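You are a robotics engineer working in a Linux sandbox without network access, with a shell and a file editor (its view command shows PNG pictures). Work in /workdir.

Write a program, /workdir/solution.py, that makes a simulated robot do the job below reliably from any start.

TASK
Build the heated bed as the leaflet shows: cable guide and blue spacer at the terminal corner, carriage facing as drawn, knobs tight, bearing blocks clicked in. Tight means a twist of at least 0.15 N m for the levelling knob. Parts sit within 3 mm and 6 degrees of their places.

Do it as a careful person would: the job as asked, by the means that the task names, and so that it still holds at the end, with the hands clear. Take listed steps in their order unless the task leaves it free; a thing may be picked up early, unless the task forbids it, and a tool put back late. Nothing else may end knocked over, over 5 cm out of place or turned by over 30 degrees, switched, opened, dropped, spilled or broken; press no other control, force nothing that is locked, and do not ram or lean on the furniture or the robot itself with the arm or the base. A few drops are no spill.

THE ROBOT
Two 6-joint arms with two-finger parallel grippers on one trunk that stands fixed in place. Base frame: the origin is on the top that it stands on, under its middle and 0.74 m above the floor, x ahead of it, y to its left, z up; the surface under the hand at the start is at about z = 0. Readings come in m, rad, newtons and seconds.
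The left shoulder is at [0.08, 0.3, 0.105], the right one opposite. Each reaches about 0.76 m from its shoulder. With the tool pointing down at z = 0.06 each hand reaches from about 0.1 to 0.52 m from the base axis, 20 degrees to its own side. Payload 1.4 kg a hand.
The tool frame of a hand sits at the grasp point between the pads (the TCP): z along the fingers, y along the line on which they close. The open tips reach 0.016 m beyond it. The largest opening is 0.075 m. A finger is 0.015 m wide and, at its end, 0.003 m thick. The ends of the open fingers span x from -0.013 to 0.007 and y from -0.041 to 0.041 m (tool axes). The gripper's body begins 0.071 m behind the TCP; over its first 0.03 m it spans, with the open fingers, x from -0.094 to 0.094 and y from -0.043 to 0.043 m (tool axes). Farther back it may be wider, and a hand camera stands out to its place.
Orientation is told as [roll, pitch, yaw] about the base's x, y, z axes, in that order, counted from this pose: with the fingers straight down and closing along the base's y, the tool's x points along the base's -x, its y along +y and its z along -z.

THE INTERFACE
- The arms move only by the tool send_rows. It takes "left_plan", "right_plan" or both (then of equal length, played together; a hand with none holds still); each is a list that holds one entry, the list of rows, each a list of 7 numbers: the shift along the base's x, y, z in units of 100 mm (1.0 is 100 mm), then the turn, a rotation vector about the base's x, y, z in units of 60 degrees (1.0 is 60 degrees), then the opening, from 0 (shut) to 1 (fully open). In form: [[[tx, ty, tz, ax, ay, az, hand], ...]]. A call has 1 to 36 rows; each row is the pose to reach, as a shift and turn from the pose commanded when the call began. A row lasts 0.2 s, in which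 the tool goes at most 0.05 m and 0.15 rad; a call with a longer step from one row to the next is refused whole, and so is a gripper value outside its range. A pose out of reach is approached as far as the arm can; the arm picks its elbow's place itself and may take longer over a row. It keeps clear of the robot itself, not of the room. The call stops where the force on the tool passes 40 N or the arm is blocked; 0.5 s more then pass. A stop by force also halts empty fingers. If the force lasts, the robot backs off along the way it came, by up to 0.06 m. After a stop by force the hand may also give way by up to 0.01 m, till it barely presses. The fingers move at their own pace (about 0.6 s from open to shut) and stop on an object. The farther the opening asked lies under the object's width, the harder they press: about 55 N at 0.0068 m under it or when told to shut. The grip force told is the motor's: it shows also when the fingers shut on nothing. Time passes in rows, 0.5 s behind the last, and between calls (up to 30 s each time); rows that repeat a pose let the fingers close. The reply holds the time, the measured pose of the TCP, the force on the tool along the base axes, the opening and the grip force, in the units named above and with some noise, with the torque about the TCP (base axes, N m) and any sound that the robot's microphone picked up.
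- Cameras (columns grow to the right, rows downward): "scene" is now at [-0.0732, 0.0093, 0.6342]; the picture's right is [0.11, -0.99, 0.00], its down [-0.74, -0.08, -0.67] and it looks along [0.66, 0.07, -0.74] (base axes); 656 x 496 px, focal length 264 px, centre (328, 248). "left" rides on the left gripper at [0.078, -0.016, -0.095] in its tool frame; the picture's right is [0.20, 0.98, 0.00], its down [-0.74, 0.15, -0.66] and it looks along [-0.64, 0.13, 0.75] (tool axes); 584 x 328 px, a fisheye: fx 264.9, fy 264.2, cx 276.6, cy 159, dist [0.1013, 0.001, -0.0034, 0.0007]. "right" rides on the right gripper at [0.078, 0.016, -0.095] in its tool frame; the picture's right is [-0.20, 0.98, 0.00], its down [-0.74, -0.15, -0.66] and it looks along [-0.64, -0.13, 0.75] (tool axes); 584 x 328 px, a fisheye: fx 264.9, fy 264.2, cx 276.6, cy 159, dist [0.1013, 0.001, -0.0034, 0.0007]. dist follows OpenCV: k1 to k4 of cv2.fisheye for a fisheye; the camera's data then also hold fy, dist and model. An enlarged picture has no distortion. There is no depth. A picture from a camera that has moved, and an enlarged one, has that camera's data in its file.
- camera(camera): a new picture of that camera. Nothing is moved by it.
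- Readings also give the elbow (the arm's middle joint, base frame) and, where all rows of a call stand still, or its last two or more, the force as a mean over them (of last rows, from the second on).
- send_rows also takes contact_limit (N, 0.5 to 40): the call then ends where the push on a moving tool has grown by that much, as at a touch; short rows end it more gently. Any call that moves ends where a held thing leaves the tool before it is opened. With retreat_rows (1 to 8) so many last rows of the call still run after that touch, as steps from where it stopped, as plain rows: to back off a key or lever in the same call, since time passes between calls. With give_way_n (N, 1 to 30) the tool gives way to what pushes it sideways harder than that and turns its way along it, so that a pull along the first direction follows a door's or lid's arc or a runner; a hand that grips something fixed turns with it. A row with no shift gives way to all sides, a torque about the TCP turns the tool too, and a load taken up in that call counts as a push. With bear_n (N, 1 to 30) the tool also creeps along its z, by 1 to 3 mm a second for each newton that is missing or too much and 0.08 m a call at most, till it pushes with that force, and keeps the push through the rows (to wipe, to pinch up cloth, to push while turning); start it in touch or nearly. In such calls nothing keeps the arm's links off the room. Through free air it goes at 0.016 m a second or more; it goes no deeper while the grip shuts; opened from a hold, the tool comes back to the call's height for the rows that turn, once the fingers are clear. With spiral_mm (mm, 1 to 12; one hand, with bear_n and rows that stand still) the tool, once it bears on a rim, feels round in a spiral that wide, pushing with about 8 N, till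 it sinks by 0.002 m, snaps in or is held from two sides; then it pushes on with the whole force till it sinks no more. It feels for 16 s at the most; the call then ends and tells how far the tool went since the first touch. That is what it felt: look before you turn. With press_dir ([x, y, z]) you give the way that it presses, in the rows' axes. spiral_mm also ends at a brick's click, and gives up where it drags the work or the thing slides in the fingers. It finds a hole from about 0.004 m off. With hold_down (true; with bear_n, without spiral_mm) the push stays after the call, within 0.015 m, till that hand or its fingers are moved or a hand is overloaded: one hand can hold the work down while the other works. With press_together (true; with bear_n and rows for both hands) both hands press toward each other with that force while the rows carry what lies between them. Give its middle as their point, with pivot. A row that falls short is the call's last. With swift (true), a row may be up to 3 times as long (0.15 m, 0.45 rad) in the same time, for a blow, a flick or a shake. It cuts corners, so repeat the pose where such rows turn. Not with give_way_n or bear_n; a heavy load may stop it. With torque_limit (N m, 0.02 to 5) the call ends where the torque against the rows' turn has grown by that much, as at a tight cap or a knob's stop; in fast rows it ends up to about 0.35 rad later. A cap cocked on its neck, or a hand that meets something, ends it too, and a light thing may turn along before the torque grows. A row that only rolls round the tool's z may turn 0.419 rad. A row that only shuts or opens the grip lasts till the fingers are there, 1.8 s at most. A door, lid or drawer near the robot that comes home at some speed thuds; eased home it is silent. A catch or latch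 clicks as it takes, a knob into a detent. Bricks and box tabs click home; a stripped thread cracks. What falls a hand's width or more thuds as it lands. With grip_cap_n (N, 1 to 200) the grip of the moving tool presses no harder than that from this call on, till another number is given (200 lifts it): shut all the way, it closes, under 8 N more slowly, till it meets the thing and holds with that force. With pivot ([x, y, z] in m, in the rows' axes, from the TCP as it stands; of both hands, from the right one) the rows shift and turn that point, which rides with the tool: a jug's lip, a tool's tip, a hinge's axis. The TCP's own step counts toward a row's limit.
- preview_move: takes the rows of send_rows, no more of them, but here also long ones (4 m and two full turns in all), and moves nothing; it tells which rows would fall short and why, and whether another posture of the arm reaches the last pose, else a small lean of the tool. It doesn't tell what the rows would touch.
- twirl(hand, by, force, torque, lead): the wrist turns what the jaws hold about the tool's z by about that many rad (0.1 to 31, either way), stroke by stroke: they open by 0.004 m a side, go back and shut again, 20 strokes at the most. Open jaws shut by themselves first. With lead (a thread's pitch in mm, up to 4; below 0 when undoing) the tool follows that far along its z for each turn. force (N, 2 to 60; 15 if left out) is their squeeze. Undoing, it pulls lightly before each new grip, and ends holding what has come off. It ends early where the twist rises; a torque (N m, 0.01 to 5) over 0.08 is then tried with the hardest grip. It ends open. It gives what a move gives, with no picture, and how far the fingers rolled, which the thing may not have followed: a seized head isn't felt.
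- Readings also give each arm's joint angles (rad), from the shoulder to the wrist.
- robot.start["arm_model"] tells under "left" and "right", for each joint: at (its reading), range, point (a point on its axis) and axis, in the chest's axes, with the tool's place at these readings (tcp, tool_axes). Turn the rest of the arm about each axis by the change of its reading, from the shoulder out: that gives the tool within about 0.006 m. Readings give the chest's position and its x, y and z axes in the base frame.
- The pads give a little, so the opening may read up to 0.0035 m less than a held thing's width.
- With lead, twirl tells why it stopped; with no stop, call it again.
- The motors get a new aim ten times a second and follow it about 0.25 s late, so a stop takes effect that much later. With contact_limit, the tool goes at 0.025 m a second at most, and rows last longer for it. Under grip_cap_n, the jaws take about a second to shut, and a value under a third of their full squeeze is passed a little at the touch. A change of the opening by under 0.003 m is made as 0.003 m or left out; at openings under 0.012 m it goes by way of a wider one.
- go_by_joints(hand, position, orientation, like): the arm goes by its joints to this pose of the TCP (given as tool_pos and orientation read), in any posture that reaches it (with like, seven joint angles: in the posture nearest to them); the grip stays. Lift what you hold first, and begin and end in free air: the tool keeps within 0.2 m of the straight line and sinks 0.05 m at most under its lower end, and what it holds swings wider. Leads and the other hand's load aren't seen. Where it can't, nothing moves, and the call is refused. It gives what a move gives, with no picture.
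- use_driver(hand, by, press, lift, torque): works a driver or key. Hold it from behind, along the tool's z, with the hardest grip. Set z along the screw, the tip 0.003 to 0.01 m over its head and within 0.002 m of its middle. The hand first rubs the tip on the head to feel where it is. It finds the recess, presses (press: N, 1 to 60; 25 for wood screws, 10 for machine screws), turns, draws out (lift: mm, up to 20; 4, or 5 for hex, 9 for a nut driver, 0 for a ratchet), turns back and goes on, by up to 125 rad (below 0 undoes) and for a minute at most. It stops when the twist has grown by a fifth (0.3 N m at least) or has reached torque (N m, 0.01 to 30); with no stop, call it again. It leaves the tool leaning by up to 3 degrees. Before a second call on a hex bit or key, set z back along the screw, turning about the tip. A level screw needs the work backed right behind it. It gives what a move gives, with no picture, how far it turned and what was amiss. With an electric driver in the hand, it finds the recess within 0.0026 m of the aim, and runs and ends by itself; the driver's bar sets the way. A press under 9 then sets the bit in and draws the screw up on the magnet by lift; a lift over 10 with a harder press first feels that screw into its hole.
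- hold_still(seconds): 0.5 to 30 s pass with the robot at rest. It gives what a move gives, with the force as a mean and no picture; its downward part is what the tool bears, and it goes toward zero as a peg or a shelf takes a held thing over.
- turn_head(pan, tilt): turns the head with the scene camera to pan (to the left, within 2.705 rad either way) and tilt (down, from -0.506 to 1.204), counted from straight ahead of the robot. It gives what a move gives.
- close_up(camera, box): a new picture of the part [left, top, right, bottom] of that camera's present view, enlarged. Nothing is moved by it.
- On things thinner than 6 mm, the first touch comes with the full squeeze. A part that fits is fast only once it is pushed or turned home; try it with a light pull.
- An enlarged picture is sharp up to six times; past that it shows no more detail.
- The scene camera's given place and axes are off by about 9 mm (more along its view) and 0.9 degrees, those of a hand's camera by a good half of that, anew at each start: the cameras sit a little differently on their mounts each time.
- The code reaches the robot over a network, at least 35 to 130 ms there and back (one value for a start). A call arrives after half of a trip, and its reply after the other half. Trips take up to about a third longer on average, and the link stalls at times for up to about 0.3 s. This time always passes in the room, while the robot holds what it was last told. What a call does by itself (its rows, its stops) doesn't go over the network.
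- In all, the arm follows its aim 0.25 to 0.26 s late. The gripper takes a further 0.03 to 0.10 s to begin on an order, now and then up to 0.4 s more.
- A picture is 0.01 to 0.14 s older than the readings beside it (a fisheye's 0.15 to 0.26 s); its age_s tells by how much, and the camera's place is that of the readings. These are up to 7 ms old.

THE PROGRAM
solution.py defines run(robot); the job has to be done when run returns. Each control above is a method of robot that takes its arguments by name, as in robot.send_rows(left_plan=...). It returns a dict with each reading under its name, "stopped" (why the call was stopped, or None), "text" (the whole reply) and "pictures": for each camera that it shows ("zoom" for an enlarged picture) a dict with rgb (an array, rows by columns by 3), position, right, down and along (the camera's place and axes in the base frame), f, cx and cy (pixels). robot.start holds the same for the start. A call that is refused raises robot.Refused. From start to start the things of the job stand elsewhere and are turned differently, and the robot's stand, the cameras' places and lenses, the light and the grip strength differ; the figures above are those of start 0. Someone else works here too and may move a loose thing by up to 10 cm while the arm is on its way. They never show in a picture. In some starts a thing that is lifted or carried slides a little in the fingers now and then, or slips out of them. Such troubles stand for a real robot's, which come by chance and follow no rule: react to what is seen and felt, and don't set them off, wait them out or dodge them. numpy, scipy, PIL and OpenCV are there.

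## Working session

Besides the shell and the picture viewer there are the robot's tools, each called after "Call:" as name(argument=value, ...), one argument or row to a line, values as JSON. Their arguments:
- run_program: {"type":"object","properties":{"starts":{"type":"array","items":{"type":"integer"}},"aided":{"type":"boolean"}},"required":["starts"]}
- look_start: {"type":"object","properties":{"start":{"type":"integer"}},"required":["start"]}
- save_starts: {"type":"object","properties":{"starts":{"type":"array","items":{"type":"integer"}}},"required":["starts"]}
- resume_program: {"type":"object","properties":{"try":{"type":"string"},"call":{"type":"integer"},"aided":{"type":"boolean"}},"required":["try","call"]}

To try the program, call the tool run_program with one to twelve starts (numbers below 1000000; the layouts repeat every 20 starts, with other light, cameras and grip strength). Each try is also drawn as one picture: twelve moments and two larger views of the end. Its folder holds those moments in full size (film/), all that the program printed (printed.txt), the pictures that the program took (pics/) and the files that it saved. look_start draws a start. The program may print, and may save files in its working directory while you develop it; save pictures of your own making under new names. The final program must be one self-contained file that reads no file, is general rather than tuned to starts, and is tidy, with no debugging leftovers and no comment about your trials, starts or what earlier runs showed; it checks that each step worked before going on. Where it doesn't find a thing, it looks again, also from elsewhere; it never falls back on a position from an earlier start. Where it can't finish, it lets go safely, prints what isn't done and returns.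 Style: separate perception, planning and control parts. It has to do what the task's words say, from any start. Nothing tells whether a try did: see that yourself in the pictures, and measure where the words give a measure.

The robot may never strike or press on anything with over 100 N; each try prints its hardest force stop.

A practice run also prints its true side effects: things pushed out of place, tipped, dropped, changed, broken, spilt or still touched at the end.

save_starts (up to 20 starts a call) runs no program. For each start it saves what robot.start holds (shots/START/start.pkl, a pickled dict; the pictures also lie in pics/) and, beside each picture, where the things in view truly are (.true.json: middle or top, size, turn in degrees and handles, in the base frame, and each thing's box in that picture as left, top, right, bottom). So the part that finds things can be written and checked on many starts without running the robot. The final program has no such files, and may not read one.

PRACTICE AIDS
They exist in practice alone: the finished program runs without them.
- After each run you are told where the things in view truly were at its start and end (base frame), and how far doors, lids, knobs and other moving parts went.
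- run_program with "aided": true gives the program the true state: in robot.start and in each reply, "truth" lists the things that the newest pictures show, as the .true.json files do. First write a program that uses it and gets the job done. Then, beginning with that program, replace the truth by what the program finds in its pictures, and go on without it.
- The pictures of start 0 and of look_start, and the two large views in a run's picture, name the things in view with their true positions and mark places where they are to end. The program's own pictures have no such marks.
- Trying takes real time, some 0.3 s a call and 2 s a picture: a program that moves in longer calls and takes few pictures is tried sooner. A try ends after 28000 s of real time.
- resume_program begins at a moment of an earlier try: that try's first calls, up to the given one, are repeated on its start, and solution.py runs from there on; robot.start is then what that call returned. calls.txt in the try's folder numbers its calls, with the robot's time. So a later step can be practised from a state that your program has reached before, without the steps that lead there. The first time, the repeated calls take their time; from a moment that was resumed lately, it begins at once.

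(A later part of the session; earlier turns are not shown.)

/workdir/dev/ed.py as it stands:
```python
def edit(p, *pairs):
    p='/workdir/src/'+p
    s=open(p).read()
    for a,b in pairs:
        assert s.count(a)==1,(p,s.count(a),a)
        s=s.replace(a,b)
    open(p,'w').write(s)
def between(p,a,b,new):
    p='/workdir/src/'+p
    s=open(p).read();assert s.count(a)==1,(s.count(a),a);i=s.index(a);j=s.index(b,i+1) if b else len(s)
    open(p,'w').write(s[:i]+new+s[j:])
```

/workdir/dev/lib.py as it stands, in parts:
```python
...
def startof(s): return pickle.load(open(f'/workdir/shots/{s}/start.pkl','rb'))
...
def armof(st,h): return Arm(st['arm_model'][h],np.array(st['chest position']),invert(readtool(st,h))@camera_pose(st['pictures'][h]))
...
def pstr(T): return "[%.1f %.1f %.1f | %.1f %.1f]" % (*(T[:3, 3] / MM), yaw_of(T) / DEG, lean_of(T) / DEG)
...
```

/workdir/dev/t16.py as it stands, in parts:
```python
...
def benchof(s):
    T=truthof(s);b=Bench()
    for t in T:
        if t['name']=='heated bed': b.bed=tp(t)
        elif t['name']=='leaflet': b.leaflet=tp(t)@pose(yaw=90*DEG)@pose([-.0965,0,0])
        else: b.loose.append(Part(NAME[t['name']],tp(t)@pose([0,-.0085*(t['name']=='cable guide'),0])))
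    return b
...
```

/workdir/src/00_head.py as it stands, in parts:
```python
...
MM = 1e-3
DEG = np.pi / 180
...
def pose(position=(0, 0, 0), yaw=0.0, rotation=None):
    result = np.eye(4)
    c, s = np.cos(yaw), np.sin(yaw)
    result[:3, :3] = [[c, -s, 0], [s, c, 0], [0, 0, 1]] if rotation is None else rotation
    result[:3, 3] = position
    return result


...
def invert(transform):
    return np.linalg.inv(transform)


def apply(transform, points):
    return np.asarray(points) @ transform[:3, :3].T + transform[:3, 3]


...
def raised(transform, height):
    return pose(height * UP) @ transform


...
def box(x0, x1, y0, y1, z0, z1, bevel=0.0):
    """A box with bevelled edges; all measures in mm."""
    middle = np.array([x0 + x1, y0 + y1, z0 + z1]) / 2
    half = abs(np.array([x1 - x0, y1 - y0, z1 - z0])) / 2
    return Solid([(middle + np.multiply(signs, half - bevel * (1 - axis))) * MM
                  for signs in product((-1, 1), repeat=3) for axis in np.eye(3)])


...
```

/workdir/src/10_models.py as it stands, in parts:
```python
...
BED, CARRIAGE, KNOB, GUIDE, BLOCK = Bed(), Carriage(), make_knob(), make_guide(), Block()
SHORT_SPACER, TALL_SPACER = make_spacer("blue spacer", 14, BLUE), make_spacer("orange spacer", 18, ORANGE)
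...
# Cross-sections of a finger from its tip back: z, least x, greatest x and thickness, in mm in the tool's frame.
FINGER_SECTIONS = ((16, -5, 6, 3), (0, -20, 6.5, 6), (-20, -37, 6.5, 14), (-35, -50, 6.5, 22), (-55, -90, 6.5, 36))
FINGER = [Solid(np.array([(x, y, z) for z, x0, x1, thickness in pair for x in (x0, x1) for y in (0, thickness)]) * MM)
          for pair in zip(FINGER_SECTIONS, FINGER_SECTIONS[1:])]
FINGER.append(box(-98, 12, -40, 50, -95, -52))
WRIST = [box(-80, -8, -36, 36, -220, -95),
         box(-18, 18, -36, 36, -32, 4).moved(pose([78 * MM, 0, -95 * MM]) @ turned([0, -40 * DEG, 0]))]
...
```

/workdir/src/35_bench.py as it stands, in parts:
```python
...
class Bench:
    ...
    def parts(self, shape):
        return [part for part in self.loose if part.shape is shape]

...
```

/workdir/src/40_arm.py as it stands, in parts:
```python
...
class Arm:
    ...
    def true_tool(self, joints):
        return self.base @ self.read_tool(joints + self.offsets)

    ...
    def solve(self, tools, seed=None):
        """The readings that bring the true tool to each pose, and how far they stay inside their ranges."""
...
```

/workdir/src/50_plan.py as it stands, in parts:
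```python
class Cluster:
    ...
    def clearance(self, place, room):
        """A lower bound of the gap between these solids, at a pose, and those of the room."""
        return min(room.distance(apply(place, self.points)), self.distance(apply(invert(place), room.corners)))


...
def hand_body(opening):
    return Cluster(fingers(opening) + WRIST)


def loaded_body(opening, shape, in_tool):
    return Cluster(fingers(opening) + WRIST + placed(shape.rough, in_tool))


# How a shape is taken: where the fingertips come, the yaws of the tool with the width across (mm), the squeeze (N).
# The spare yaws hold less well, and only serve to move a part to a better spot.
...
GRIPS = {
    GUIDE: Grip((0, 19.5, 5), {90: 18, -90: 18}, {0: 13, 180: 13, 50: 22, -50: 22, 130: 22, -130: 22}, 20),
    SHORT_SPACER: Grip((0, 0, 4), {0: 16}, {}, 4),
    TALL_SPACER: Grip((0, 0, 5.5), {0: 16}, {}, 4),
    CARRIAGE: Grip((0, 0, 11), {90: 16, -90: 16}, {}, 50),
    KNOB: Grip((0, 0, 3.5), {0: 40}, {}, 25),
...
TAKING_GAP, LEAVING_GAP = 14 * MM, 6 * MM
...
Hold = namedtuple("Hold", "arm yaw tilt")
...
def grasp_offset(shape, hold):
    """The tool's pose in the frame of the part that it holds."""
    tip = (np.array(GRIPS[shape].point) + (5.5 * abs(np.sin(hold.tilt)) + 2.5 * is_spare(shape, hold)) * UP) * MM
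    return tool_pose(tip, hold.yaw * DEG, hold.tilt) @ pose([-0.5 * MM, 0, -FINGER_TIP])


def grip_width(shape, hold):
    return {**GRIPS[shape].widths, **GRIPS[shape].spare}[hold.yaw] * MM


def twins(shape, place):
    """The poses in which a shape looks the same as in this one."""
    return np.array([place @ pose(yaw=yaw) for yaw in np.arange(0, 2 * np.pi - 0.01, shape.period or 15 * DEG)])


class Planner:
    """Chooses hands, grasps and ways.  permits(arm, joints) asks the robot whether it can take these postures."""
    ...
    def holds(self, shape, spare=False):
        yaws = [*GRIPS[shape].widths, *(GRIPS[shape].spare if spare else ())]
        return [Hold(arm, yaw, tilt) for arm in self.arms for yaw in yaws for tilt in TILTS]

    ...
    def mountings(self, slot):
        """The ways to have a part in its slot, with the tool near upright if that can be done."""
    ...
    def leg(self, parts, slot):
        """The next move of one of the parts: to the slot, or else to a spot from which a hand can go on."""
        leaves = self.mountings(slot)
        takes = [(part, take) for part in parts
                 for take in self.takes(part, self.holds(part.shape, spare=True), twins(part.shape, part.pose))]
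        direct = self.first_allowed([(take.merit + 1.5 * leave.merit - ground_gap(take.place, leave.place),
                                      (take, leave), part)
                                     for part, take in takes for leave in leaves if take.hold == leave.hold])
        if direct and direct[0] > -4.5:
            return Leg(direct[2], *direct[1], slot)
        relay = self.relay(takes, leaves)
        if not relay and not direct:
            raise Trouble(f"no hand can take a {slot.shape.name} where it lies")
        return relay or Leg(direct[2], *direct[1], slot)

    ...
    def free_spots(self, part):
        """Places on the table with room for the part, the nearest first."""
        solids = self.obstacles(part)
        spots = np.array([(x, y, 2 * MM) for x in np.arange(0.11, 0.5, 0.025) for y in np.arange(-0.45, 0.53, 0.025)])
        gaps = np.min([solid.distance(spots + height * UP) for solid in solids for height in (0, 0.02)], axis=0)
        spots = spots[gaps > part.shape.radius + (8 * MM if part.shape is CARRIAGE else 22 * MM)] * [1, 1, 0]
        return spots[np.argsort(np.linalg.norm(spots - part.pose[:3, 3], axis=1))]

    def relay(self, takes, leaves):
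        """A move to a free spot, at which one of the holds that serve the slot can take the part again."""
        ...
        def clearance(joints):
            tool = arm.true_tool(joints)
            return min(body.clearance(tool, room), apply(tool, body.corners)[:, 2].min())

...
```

View /workdir/pics/m.png

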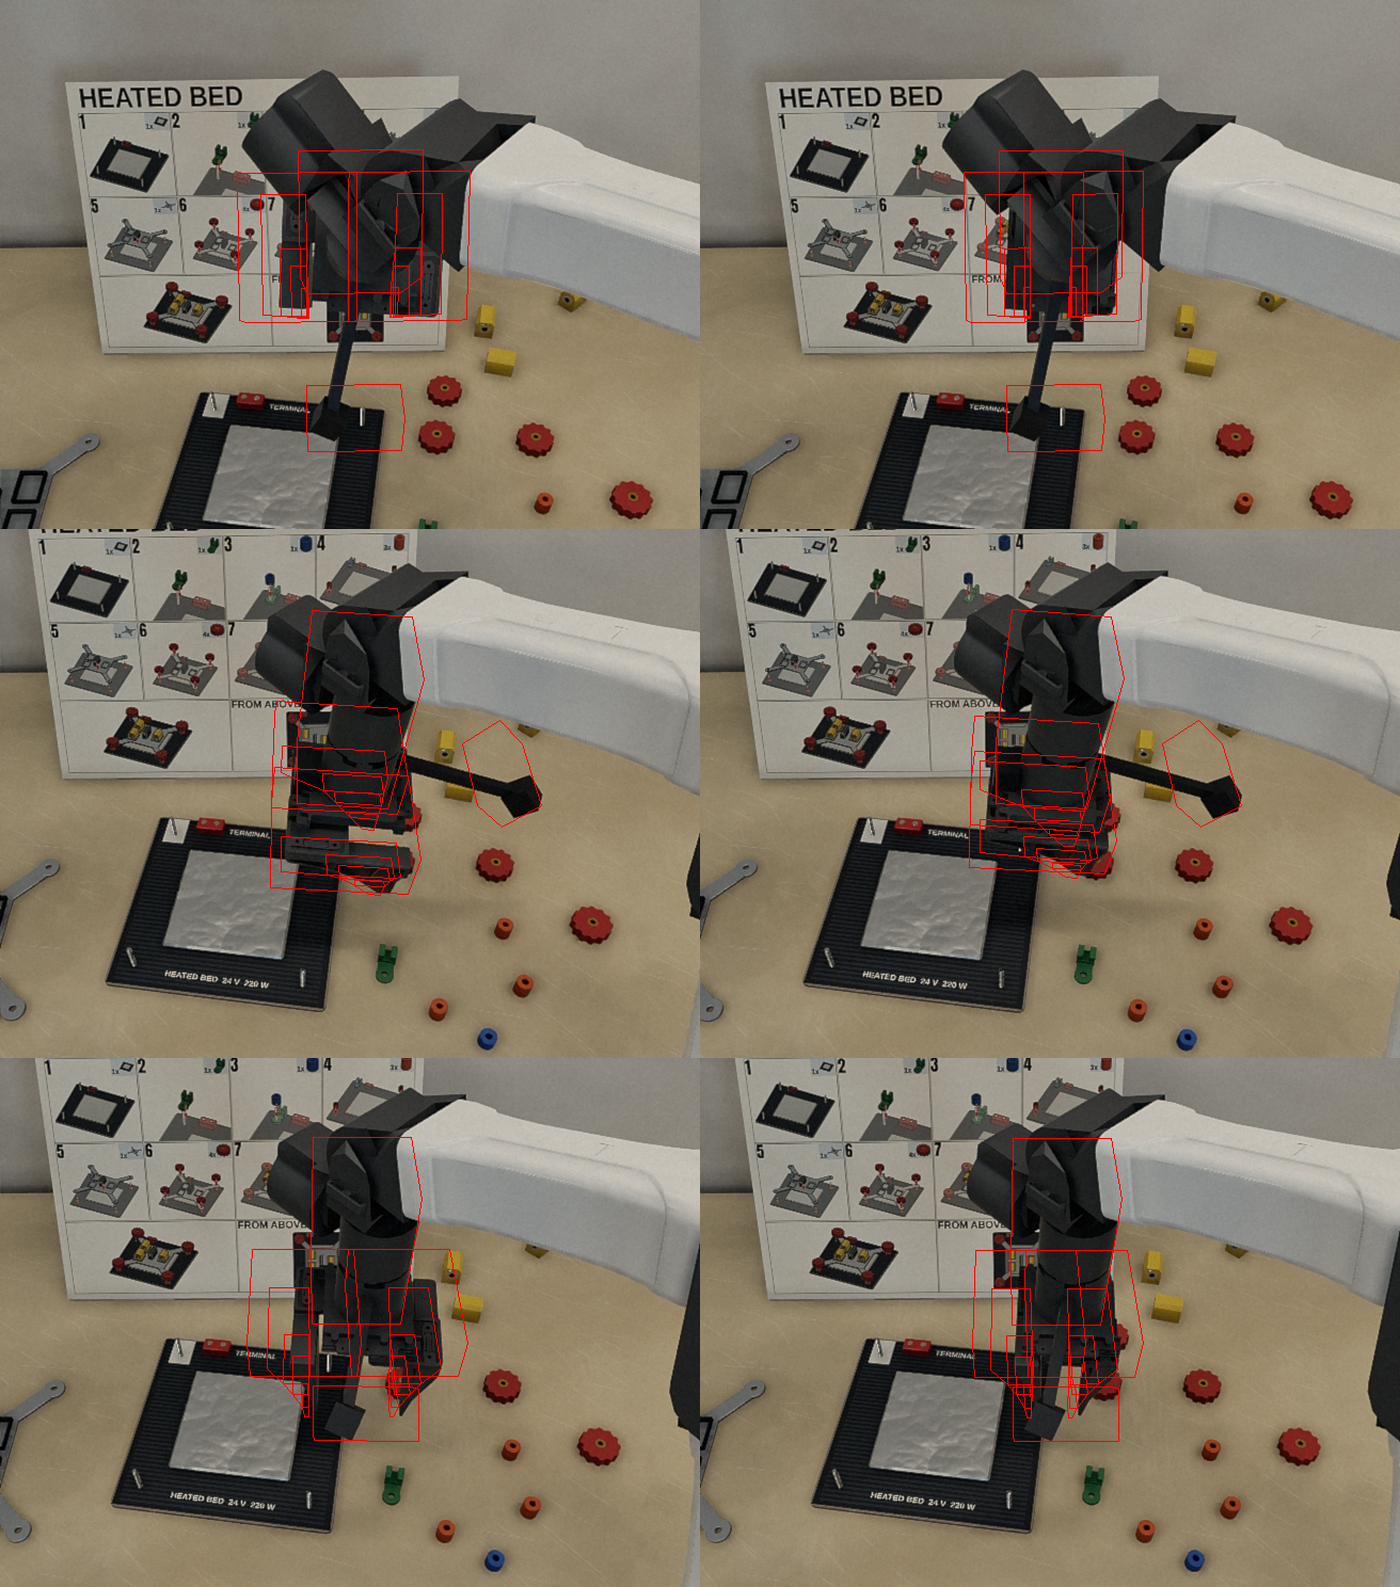

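```bash
cd /workdir/dev && python3 - <<'EOF'
from ed import *
edit('10_models.py',('(-55, -90, 6.5, 36))','(-55, -90, 6.5, 28))'),
('FINGER.append(box(-98, 12, -40, 50, -95, -52))\nWRIST = [box(-80, -8, -36, 36, -220, -95),',
 'FINGER.append(box(-98, 12, 0, 29, -95, -52))\nWRIST = [box(-98, 12, -46, 46, -100, -52), box(-80, -8, -36, 36, -220, -95),'))
EOF
(python3 t16.py 11 9 3 8 > /tmp/a.txt & python3 t16.py 12 14 16 18 19 > /tmp/b.txt; wait); cat /tmp/a.txt /tmp/b.txt
```

```text
11 36s ca:L22 bl:R22 or:R8 or:R8 or:R8 ca:L-24(-0.4,-0.9) kn:R15 kn:R8 kn:R8 none be:R8 be:R8 !!no hand can take a bearing block where it lies
9 64s >ca:R8 ca:L15 >bl:R8 bl:L15 or:R22 or:R28 or:R8 ca:L8 >kn:R8 kn:L8 kn:R15 kn:R28 kn:R8 be:R28 be:R22 >be:R50(-1.7,-1.6)s be:R15
3 46s ca:R-24(-0.1,-1.5) bl:R28(0.4,-1.4) or:L15 or:R8 or:R8 >ca:L8 ca:L8 kn:R22 kn:R28 kn:R8 kn:R8 be:R15 be:R15 be:R22
8 39s ca:L8 bl:R28(0.2,-1.5) or:R15 or:R8 or:R8 ca:L8 kn:L15 kn:R28 kn:R8 kn:R8 be:R15 be:R15 be:R22
12 76s ca:L-12(-0.4,-1.0) bl:L15 or:L8 or:L22 or:R22 ca:L8 kn:L15 kn:L22 kn:L28 kn:R15 >be:R22 be:L8 >be:R22 be:L8 >be:R28 be:L8
14 63s >ca:R8 ca:L8 >bl:R-35(-1.8,-0.9) bl:L8 or:L8 or:R8 or:R8 ca:L8 kn:R28 kn:R28 kn:R8 kn:R8 be:R15 be:R28 >be:R42 be:R8
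16 43s ca:R22(0.5,-0.9) bl:R22(0.7,-1.6) or:L8 or:R22 or:R8 >ca:L8 ca:L8 kn:L15 kn:L28 kn:R22 kn:R8 be:R28(0.4,-0.9) be:R15 be:R28
18 40s ca:L8 bl:R8 or:L8 or:L15 or:R28 ca:L8 kn:R28(0.5,-0.9) >kn:R8 kn:L22 kn:R8 kn:R28 be:R28(0.4,-1.1) be:R22 >be:R50(-0.8,-0.1) be:L15
19 38s >ca:R35!!route ca:L8 bl:R15 or:L15 or:R8 or:R8 ca:L8 kn:R15 kn:R28 kn:R8 kn:R8 be:R8 be:R15 be:R15
```

```bash
cd /workdir/dev && python3 - <<'EOF'
from t16 import *
st=startof(11);b=benchof(11);arms=[armof(st,h) for h in('right','left')];P=Planner(b,arms,lambda a,j:True)
part=[p for p in b.loose if p.pose[0,3]>.6][0];b.loose=[part]
room=P.room(part,part.pose[:3,3])
for yaw in (0,22,45,68,90,-22):
  GRIPS[BLOCK].spare.setdefault(68,33)
  for t in (28,35,42,50,57):
    h=Hold(arms[0],yaw,t*DEG);pl=twins(BLOCK,part.pose);tools=pl@grasp_offset(BLOCK,h);q,r=arms[0].solve(tools);k=r.argmax();r2=arms[0].solve(raised(tools,.02),q)[1]
    body=hand_body(grip_width(BLOCK,h)+TAKING_GAP)
    print(yaw,t,'room %.2f %.2f'%(r[k],r2[k]),q[k],'clear %.0f'%(body.clearance(tools[k],room)/MM),'table %.1f'%(apply(tools[k],body.corners[body.corners[:,2]<0])[:,2].min()/MM))
st=startof(19);b=benchof(19);arms=[armof(st,h) for h in('right','left')];P=Planner(b,arms,lambda a,j:True)
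leg=P.leg(b.parts(GUIDE),b.steps[0][0]);print(pstr(leg.part.pose),leg.take.hold[1:],pstr(leg.leave.place),pstr(b.bed),pstr(b.leaflet))
A=arms[0];q=A.solve([raised(leg.take.tool,.02),raised(leg.leave.tool,.012)])[0];print(q)
body=loaded_body(.02,GUIDE,invert(grasp_offset(GUIDE,leg.take.hold)));room=P.room(leg.part)
for j in q: print(body.clearance(A.true_tool(j),room))
EOF
```

```text
0 28 room 0.03 -0.05 [-0.    1.07  0.61  1.02  1.8   0.45] clear -23 table 42.6
0 35 room 0.19 0.14 [0.02 0.89 1.   0.71 1.86 0.44] clear -26 table 40.2
0 42 room 0.35 0.30 [0.04 0.78 1.25 0.46 1.93 0.42] clear -27 table 26.9
0 50 room 0.56 0.52 [0.06 0.7  1.47 0.18 2.   0.39] clear -30 table 9.2
0 57 room 0.71 0.68 [ 0.08  0.66  1.63 -0.06  2.06  0.35] clear -30 table -10.7
22 28 room 0.06 0.04 [-0.03  1.    0.75  0.9   1.61  0.08] clear -8 table 45.1
22 35 room 0.25 0.21 [-0.03  0.83  1.11  0.6   1.62  0.08] clear -9 table 42.7
22 42 room 0.45 0.41 [-0.03  0.72  1.36  0.33  1.64  0.07] clear -10 table 29.4
22 50 room 0.67 0.63 [-0.02  0.63  1.59  0.05  1.65  0.07] clear -10 table 11.7
22 57 room 0.82 0.79 [-0.02  0.59  1.75 -0.2   1.66  0.06] clear -11 table -8.2
45 28 room 0.05 0.02 [-0.07  1.03  0.69  0.96  1.41 -0.31] clear -16 table 45.1
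45 35 room 0.22 0.18 [-0.08  0.85  1.06  0.65  1.37 -0.3 ] clear -12 table 42.7
45 42 room 0.40 0.36 [-0.1   0.74  1.31  0.39  1.32 -0.29] clear -8 table 29.4
45 50 room 0.62 0.58 [-0.11  0.66  1.54  0.11  1.27 -0.26] clear -3 table 11.7
45 57 room 0.77 0.74 [-0.13  0.62  1.7  -0.13  1.23 -0.23] clear 1 table -8.2
68 28 room -1.00 -1.00 [0.01 1.38 0.09 2.03 1.86 2.51] clear -27 table 45.1
68 35 room 0.07 0.05 [-0.13  0.99  0.79  0.91  1.14 -0.71] clear -14 table 42.7
68 42 room 0.22 0.18 [-0.16  0.87  1.05  0.67  1.05 -0.69] clear -5 table 29.4
68 50 room 0.37 0.33 [-0.19  0.79  1.28  0.42  0.95 -0.65] clear 5 table 11.7
68 57 room 0.52 0.49 [-0.22  0.74  1.44  0.19  0.86 -0.6 ] clear 14 table -8.2
90 28 room -1.00 -1.00 [0.03 1.37 0.09 1.92 1.98 2.14] clear -40 table 42.6
90 35 room -1.00 -1.00 [0.06 1.39 0.09 1.98 2.06 2.2 ] clear -41 table 40.2
90 42 room -1.00 -1.00 [0.09 1.4  0.09 2.05 2.13 2.26] clear -45 table 26.9
90 50 room 0.03 -0.02 [-0.23  1.14  0.6   1.09  0.74 -1.15] clear 20 table 9.2
90 57 room 0.07 0.05 [-0.26  1.07  0.79  0.93  0.62 -1.14] clear 33 table -10.7
-22 28 room -1.00 -1.00 [-0.09  1.37  0.09  1.99  1.26 -2.41] clear -24 table 45.1
-22 35 room 0.03 -0.11 [0.06 1.09 0.59 1.07 2.05 0.85] clear -38 table 42.7
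-22 42 room 0.13 0.08 [0.09 0.95 0.9  0.83 2.16 0.84] clear -46 table 29.4
-22 50 room 0.26 0.23 [0.12 0.86 1.13 0.59 2.28 0.8 ] clear -49 table 11.7
-22 57 room 0.38 0.34 [0.15 0.82 1.29 0.38 2.38 0.75] clear -53 table -8.2
[64.2 -48.5 0.0 | -114.0 0.0] (-90, np.float64(0.6108652381980153)) [118.5 100.0 0.0 | 90.0 0.0] [289.0 24.0 0.0 | -7.0 0.0] [511.6 -34.4 0.0 | 2.0 0.0]
[[ 1.2  -0.1   2.28  0.93  0.96 -1.51]
 [ 1.64  0.56  1.49  1.14  2.18  1.66]]
0.005711414
0.012000002
```

```bash
cd /workdir/dev && python3 - <<'EOF'
from ed import *
between('50_plan.py','# How a shape is taken','TILTS =','''def slanted(length, width, yaws):
    """The width of a rectangle between fingers that close on it at each of the yaws."""
    return {yaw: length * abs(np.cos(yaw * DEG)) + width * abs(np.sin(yaw * DEG)) for yaw in yaws}


# How a shape is taken: where the fingertips come, the yaws of the tool with the width across (mm), the squeeze (N).
# The spare yaws hold less well, and only serve to move a part to a better spot.
Grip = namedtuple("Grip", "point widths spare squeeze")
GRIPS = {
    GUIDE: Grip((0, 19.5, 5), {90: 18, -90: 18}, slanted(13, 18, range(-180, 180, 20)), 20),
    SHORT_SPACER: Grip((0, 0, 4), {0: 16}, {}, 4),
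    TALL_SPACER: Grip((0, 0, 5.5), {0: 16}, {}, 4),
    CARRIAGE: Grip((0, 0, 11), {90: 16, -90: 16}, {}, 50),
    KNOB: Grip((0, 0, 3.5), {0: 40}, {}, 25),
    BLOCK: Grip((0, 0, 11), {0: 32, 90: 22}, slanted(32, 22, range(-77, 78, 14)), 40),
}
''')
edit('50_plan.py',
('''        yaws = [*GRIPS[shape].widths, *(GRIPS[shape].spare if spare else ())]
''','''        yaws = GRIPS[shape].spare if spare else GRIPS[shape].widths
'''),
('''        leaves = self.mountings(slot)
        takes = [(part, take) for part in parts
                 for take in self.takes(part, self.holds(part.shape, spare=True), twins(part.shape, part.pose))]
''','''        def ways_to_take(holds):
            return [(part, take) for part in parts for take in self.takes(part, holds, twins(part.shape, part.pose))]

        leaves, takes = self.mountings(slot), ways_to_take(self.holds(slot.shape))
'''),
('''        relay = self.relay(takes, leaves)
''','''        relay = self.relay(takes + ways_to_take(self.holds(slot.shape, spare=True)), leaves)
'''),
('''        """Places on the table with room for the part, the nearest first."""''','''        """Places on the table with room for the part: the nearest first, but those by the mast last."""'''),
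('''        return spots[np.argsort(np.linalg.norm(spots - part.pose[:3, 3], axis=1))]
''','''        by_mast = np.linalg.norm(spots, axis=1) < 0.19
        return spots[np.argsort(np.linalg.norm(spots - part.pose[:3, 3], axis=1) + by_mast)]
'''))
EOF
(python3 t16.py 11 9 3  > /tmp/a.txt & python3 t16.py 14 19 7 > /tmp/b.txt; wait); cat /tmp/a.txt /tmp/b.txt
```

```text
11 42s ca:L22 bl:R22 or:R8 or:R8 or:R8 ca:L-24(-0.4,-0.9) kn:R15 kn:R8 kn:R8 none be:R8 be:R8 >be:R50(-2.0,-1.6)s be:R8
9 63s >ca:R8 ca:L15 >bl:R8 bl:L15 or:R22 or:R28 or:R8 ca:L8 >kn:R8 kn:L8 kn:R15 kn:R28 kn:R8 be:R28 be:R22 >be:R50(-1.7,-1.6)s be:R15
3 38s ca:R-24(-0.1,-1.5) bl:R28(0.4,-1.4) or:L15 or:R8 or:R8 >ca:L8 ca:L8 kn:R22 kn:R28 kn:R8 kn:R8 be:R15 be:R15 be:R22
14 57s >ca:R8 ca:L8 >bl:R-35(-1.8,-0.8) bl:L8 or:L8 or:R8 or:R8 ca:L8 kn:R28 kn:R28 kn:R8 kn:R8 be:R15 be:R28 >be:R42 be:R8
19 43s >ca:R35 ca:L8 bl:R15 or:L15 or:R8 or:R8 ca:L8 kn:R15 kn:R28 kn:R8 kn:R8 be:R8 be:R15 be:R15
7 43s >ca:R8 ca:L8 none or:R15 or:R8 or:R8 >ca:L8 ca:L8 kn:R28 kn:R15 kn:R8 kn:R8 be:R22 be:R15 be:R28
```

```bash
cd /workdir && grep -h -o "heard[^']*" runs/040_start106/log.txt | sort | uniq -c; grep -h -o "\[.[^0-9 -][^]]*\]$" runs/040*/log.txt | cut -c1-140 | sed 's/[0-9.]\+/N/g' | sort | uniq -c | sort -rn | head -20
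```

```text
      3 heard: snap
   1667 [N N N]
     97 [N N N ]
     37 [N  N N]
     36 [N N  N]
     11 ['heard: snap']
      4 [N N  N ]
      4 [N  N N ]
      4 [N  N  N]
      2 [N N N N N N]
```

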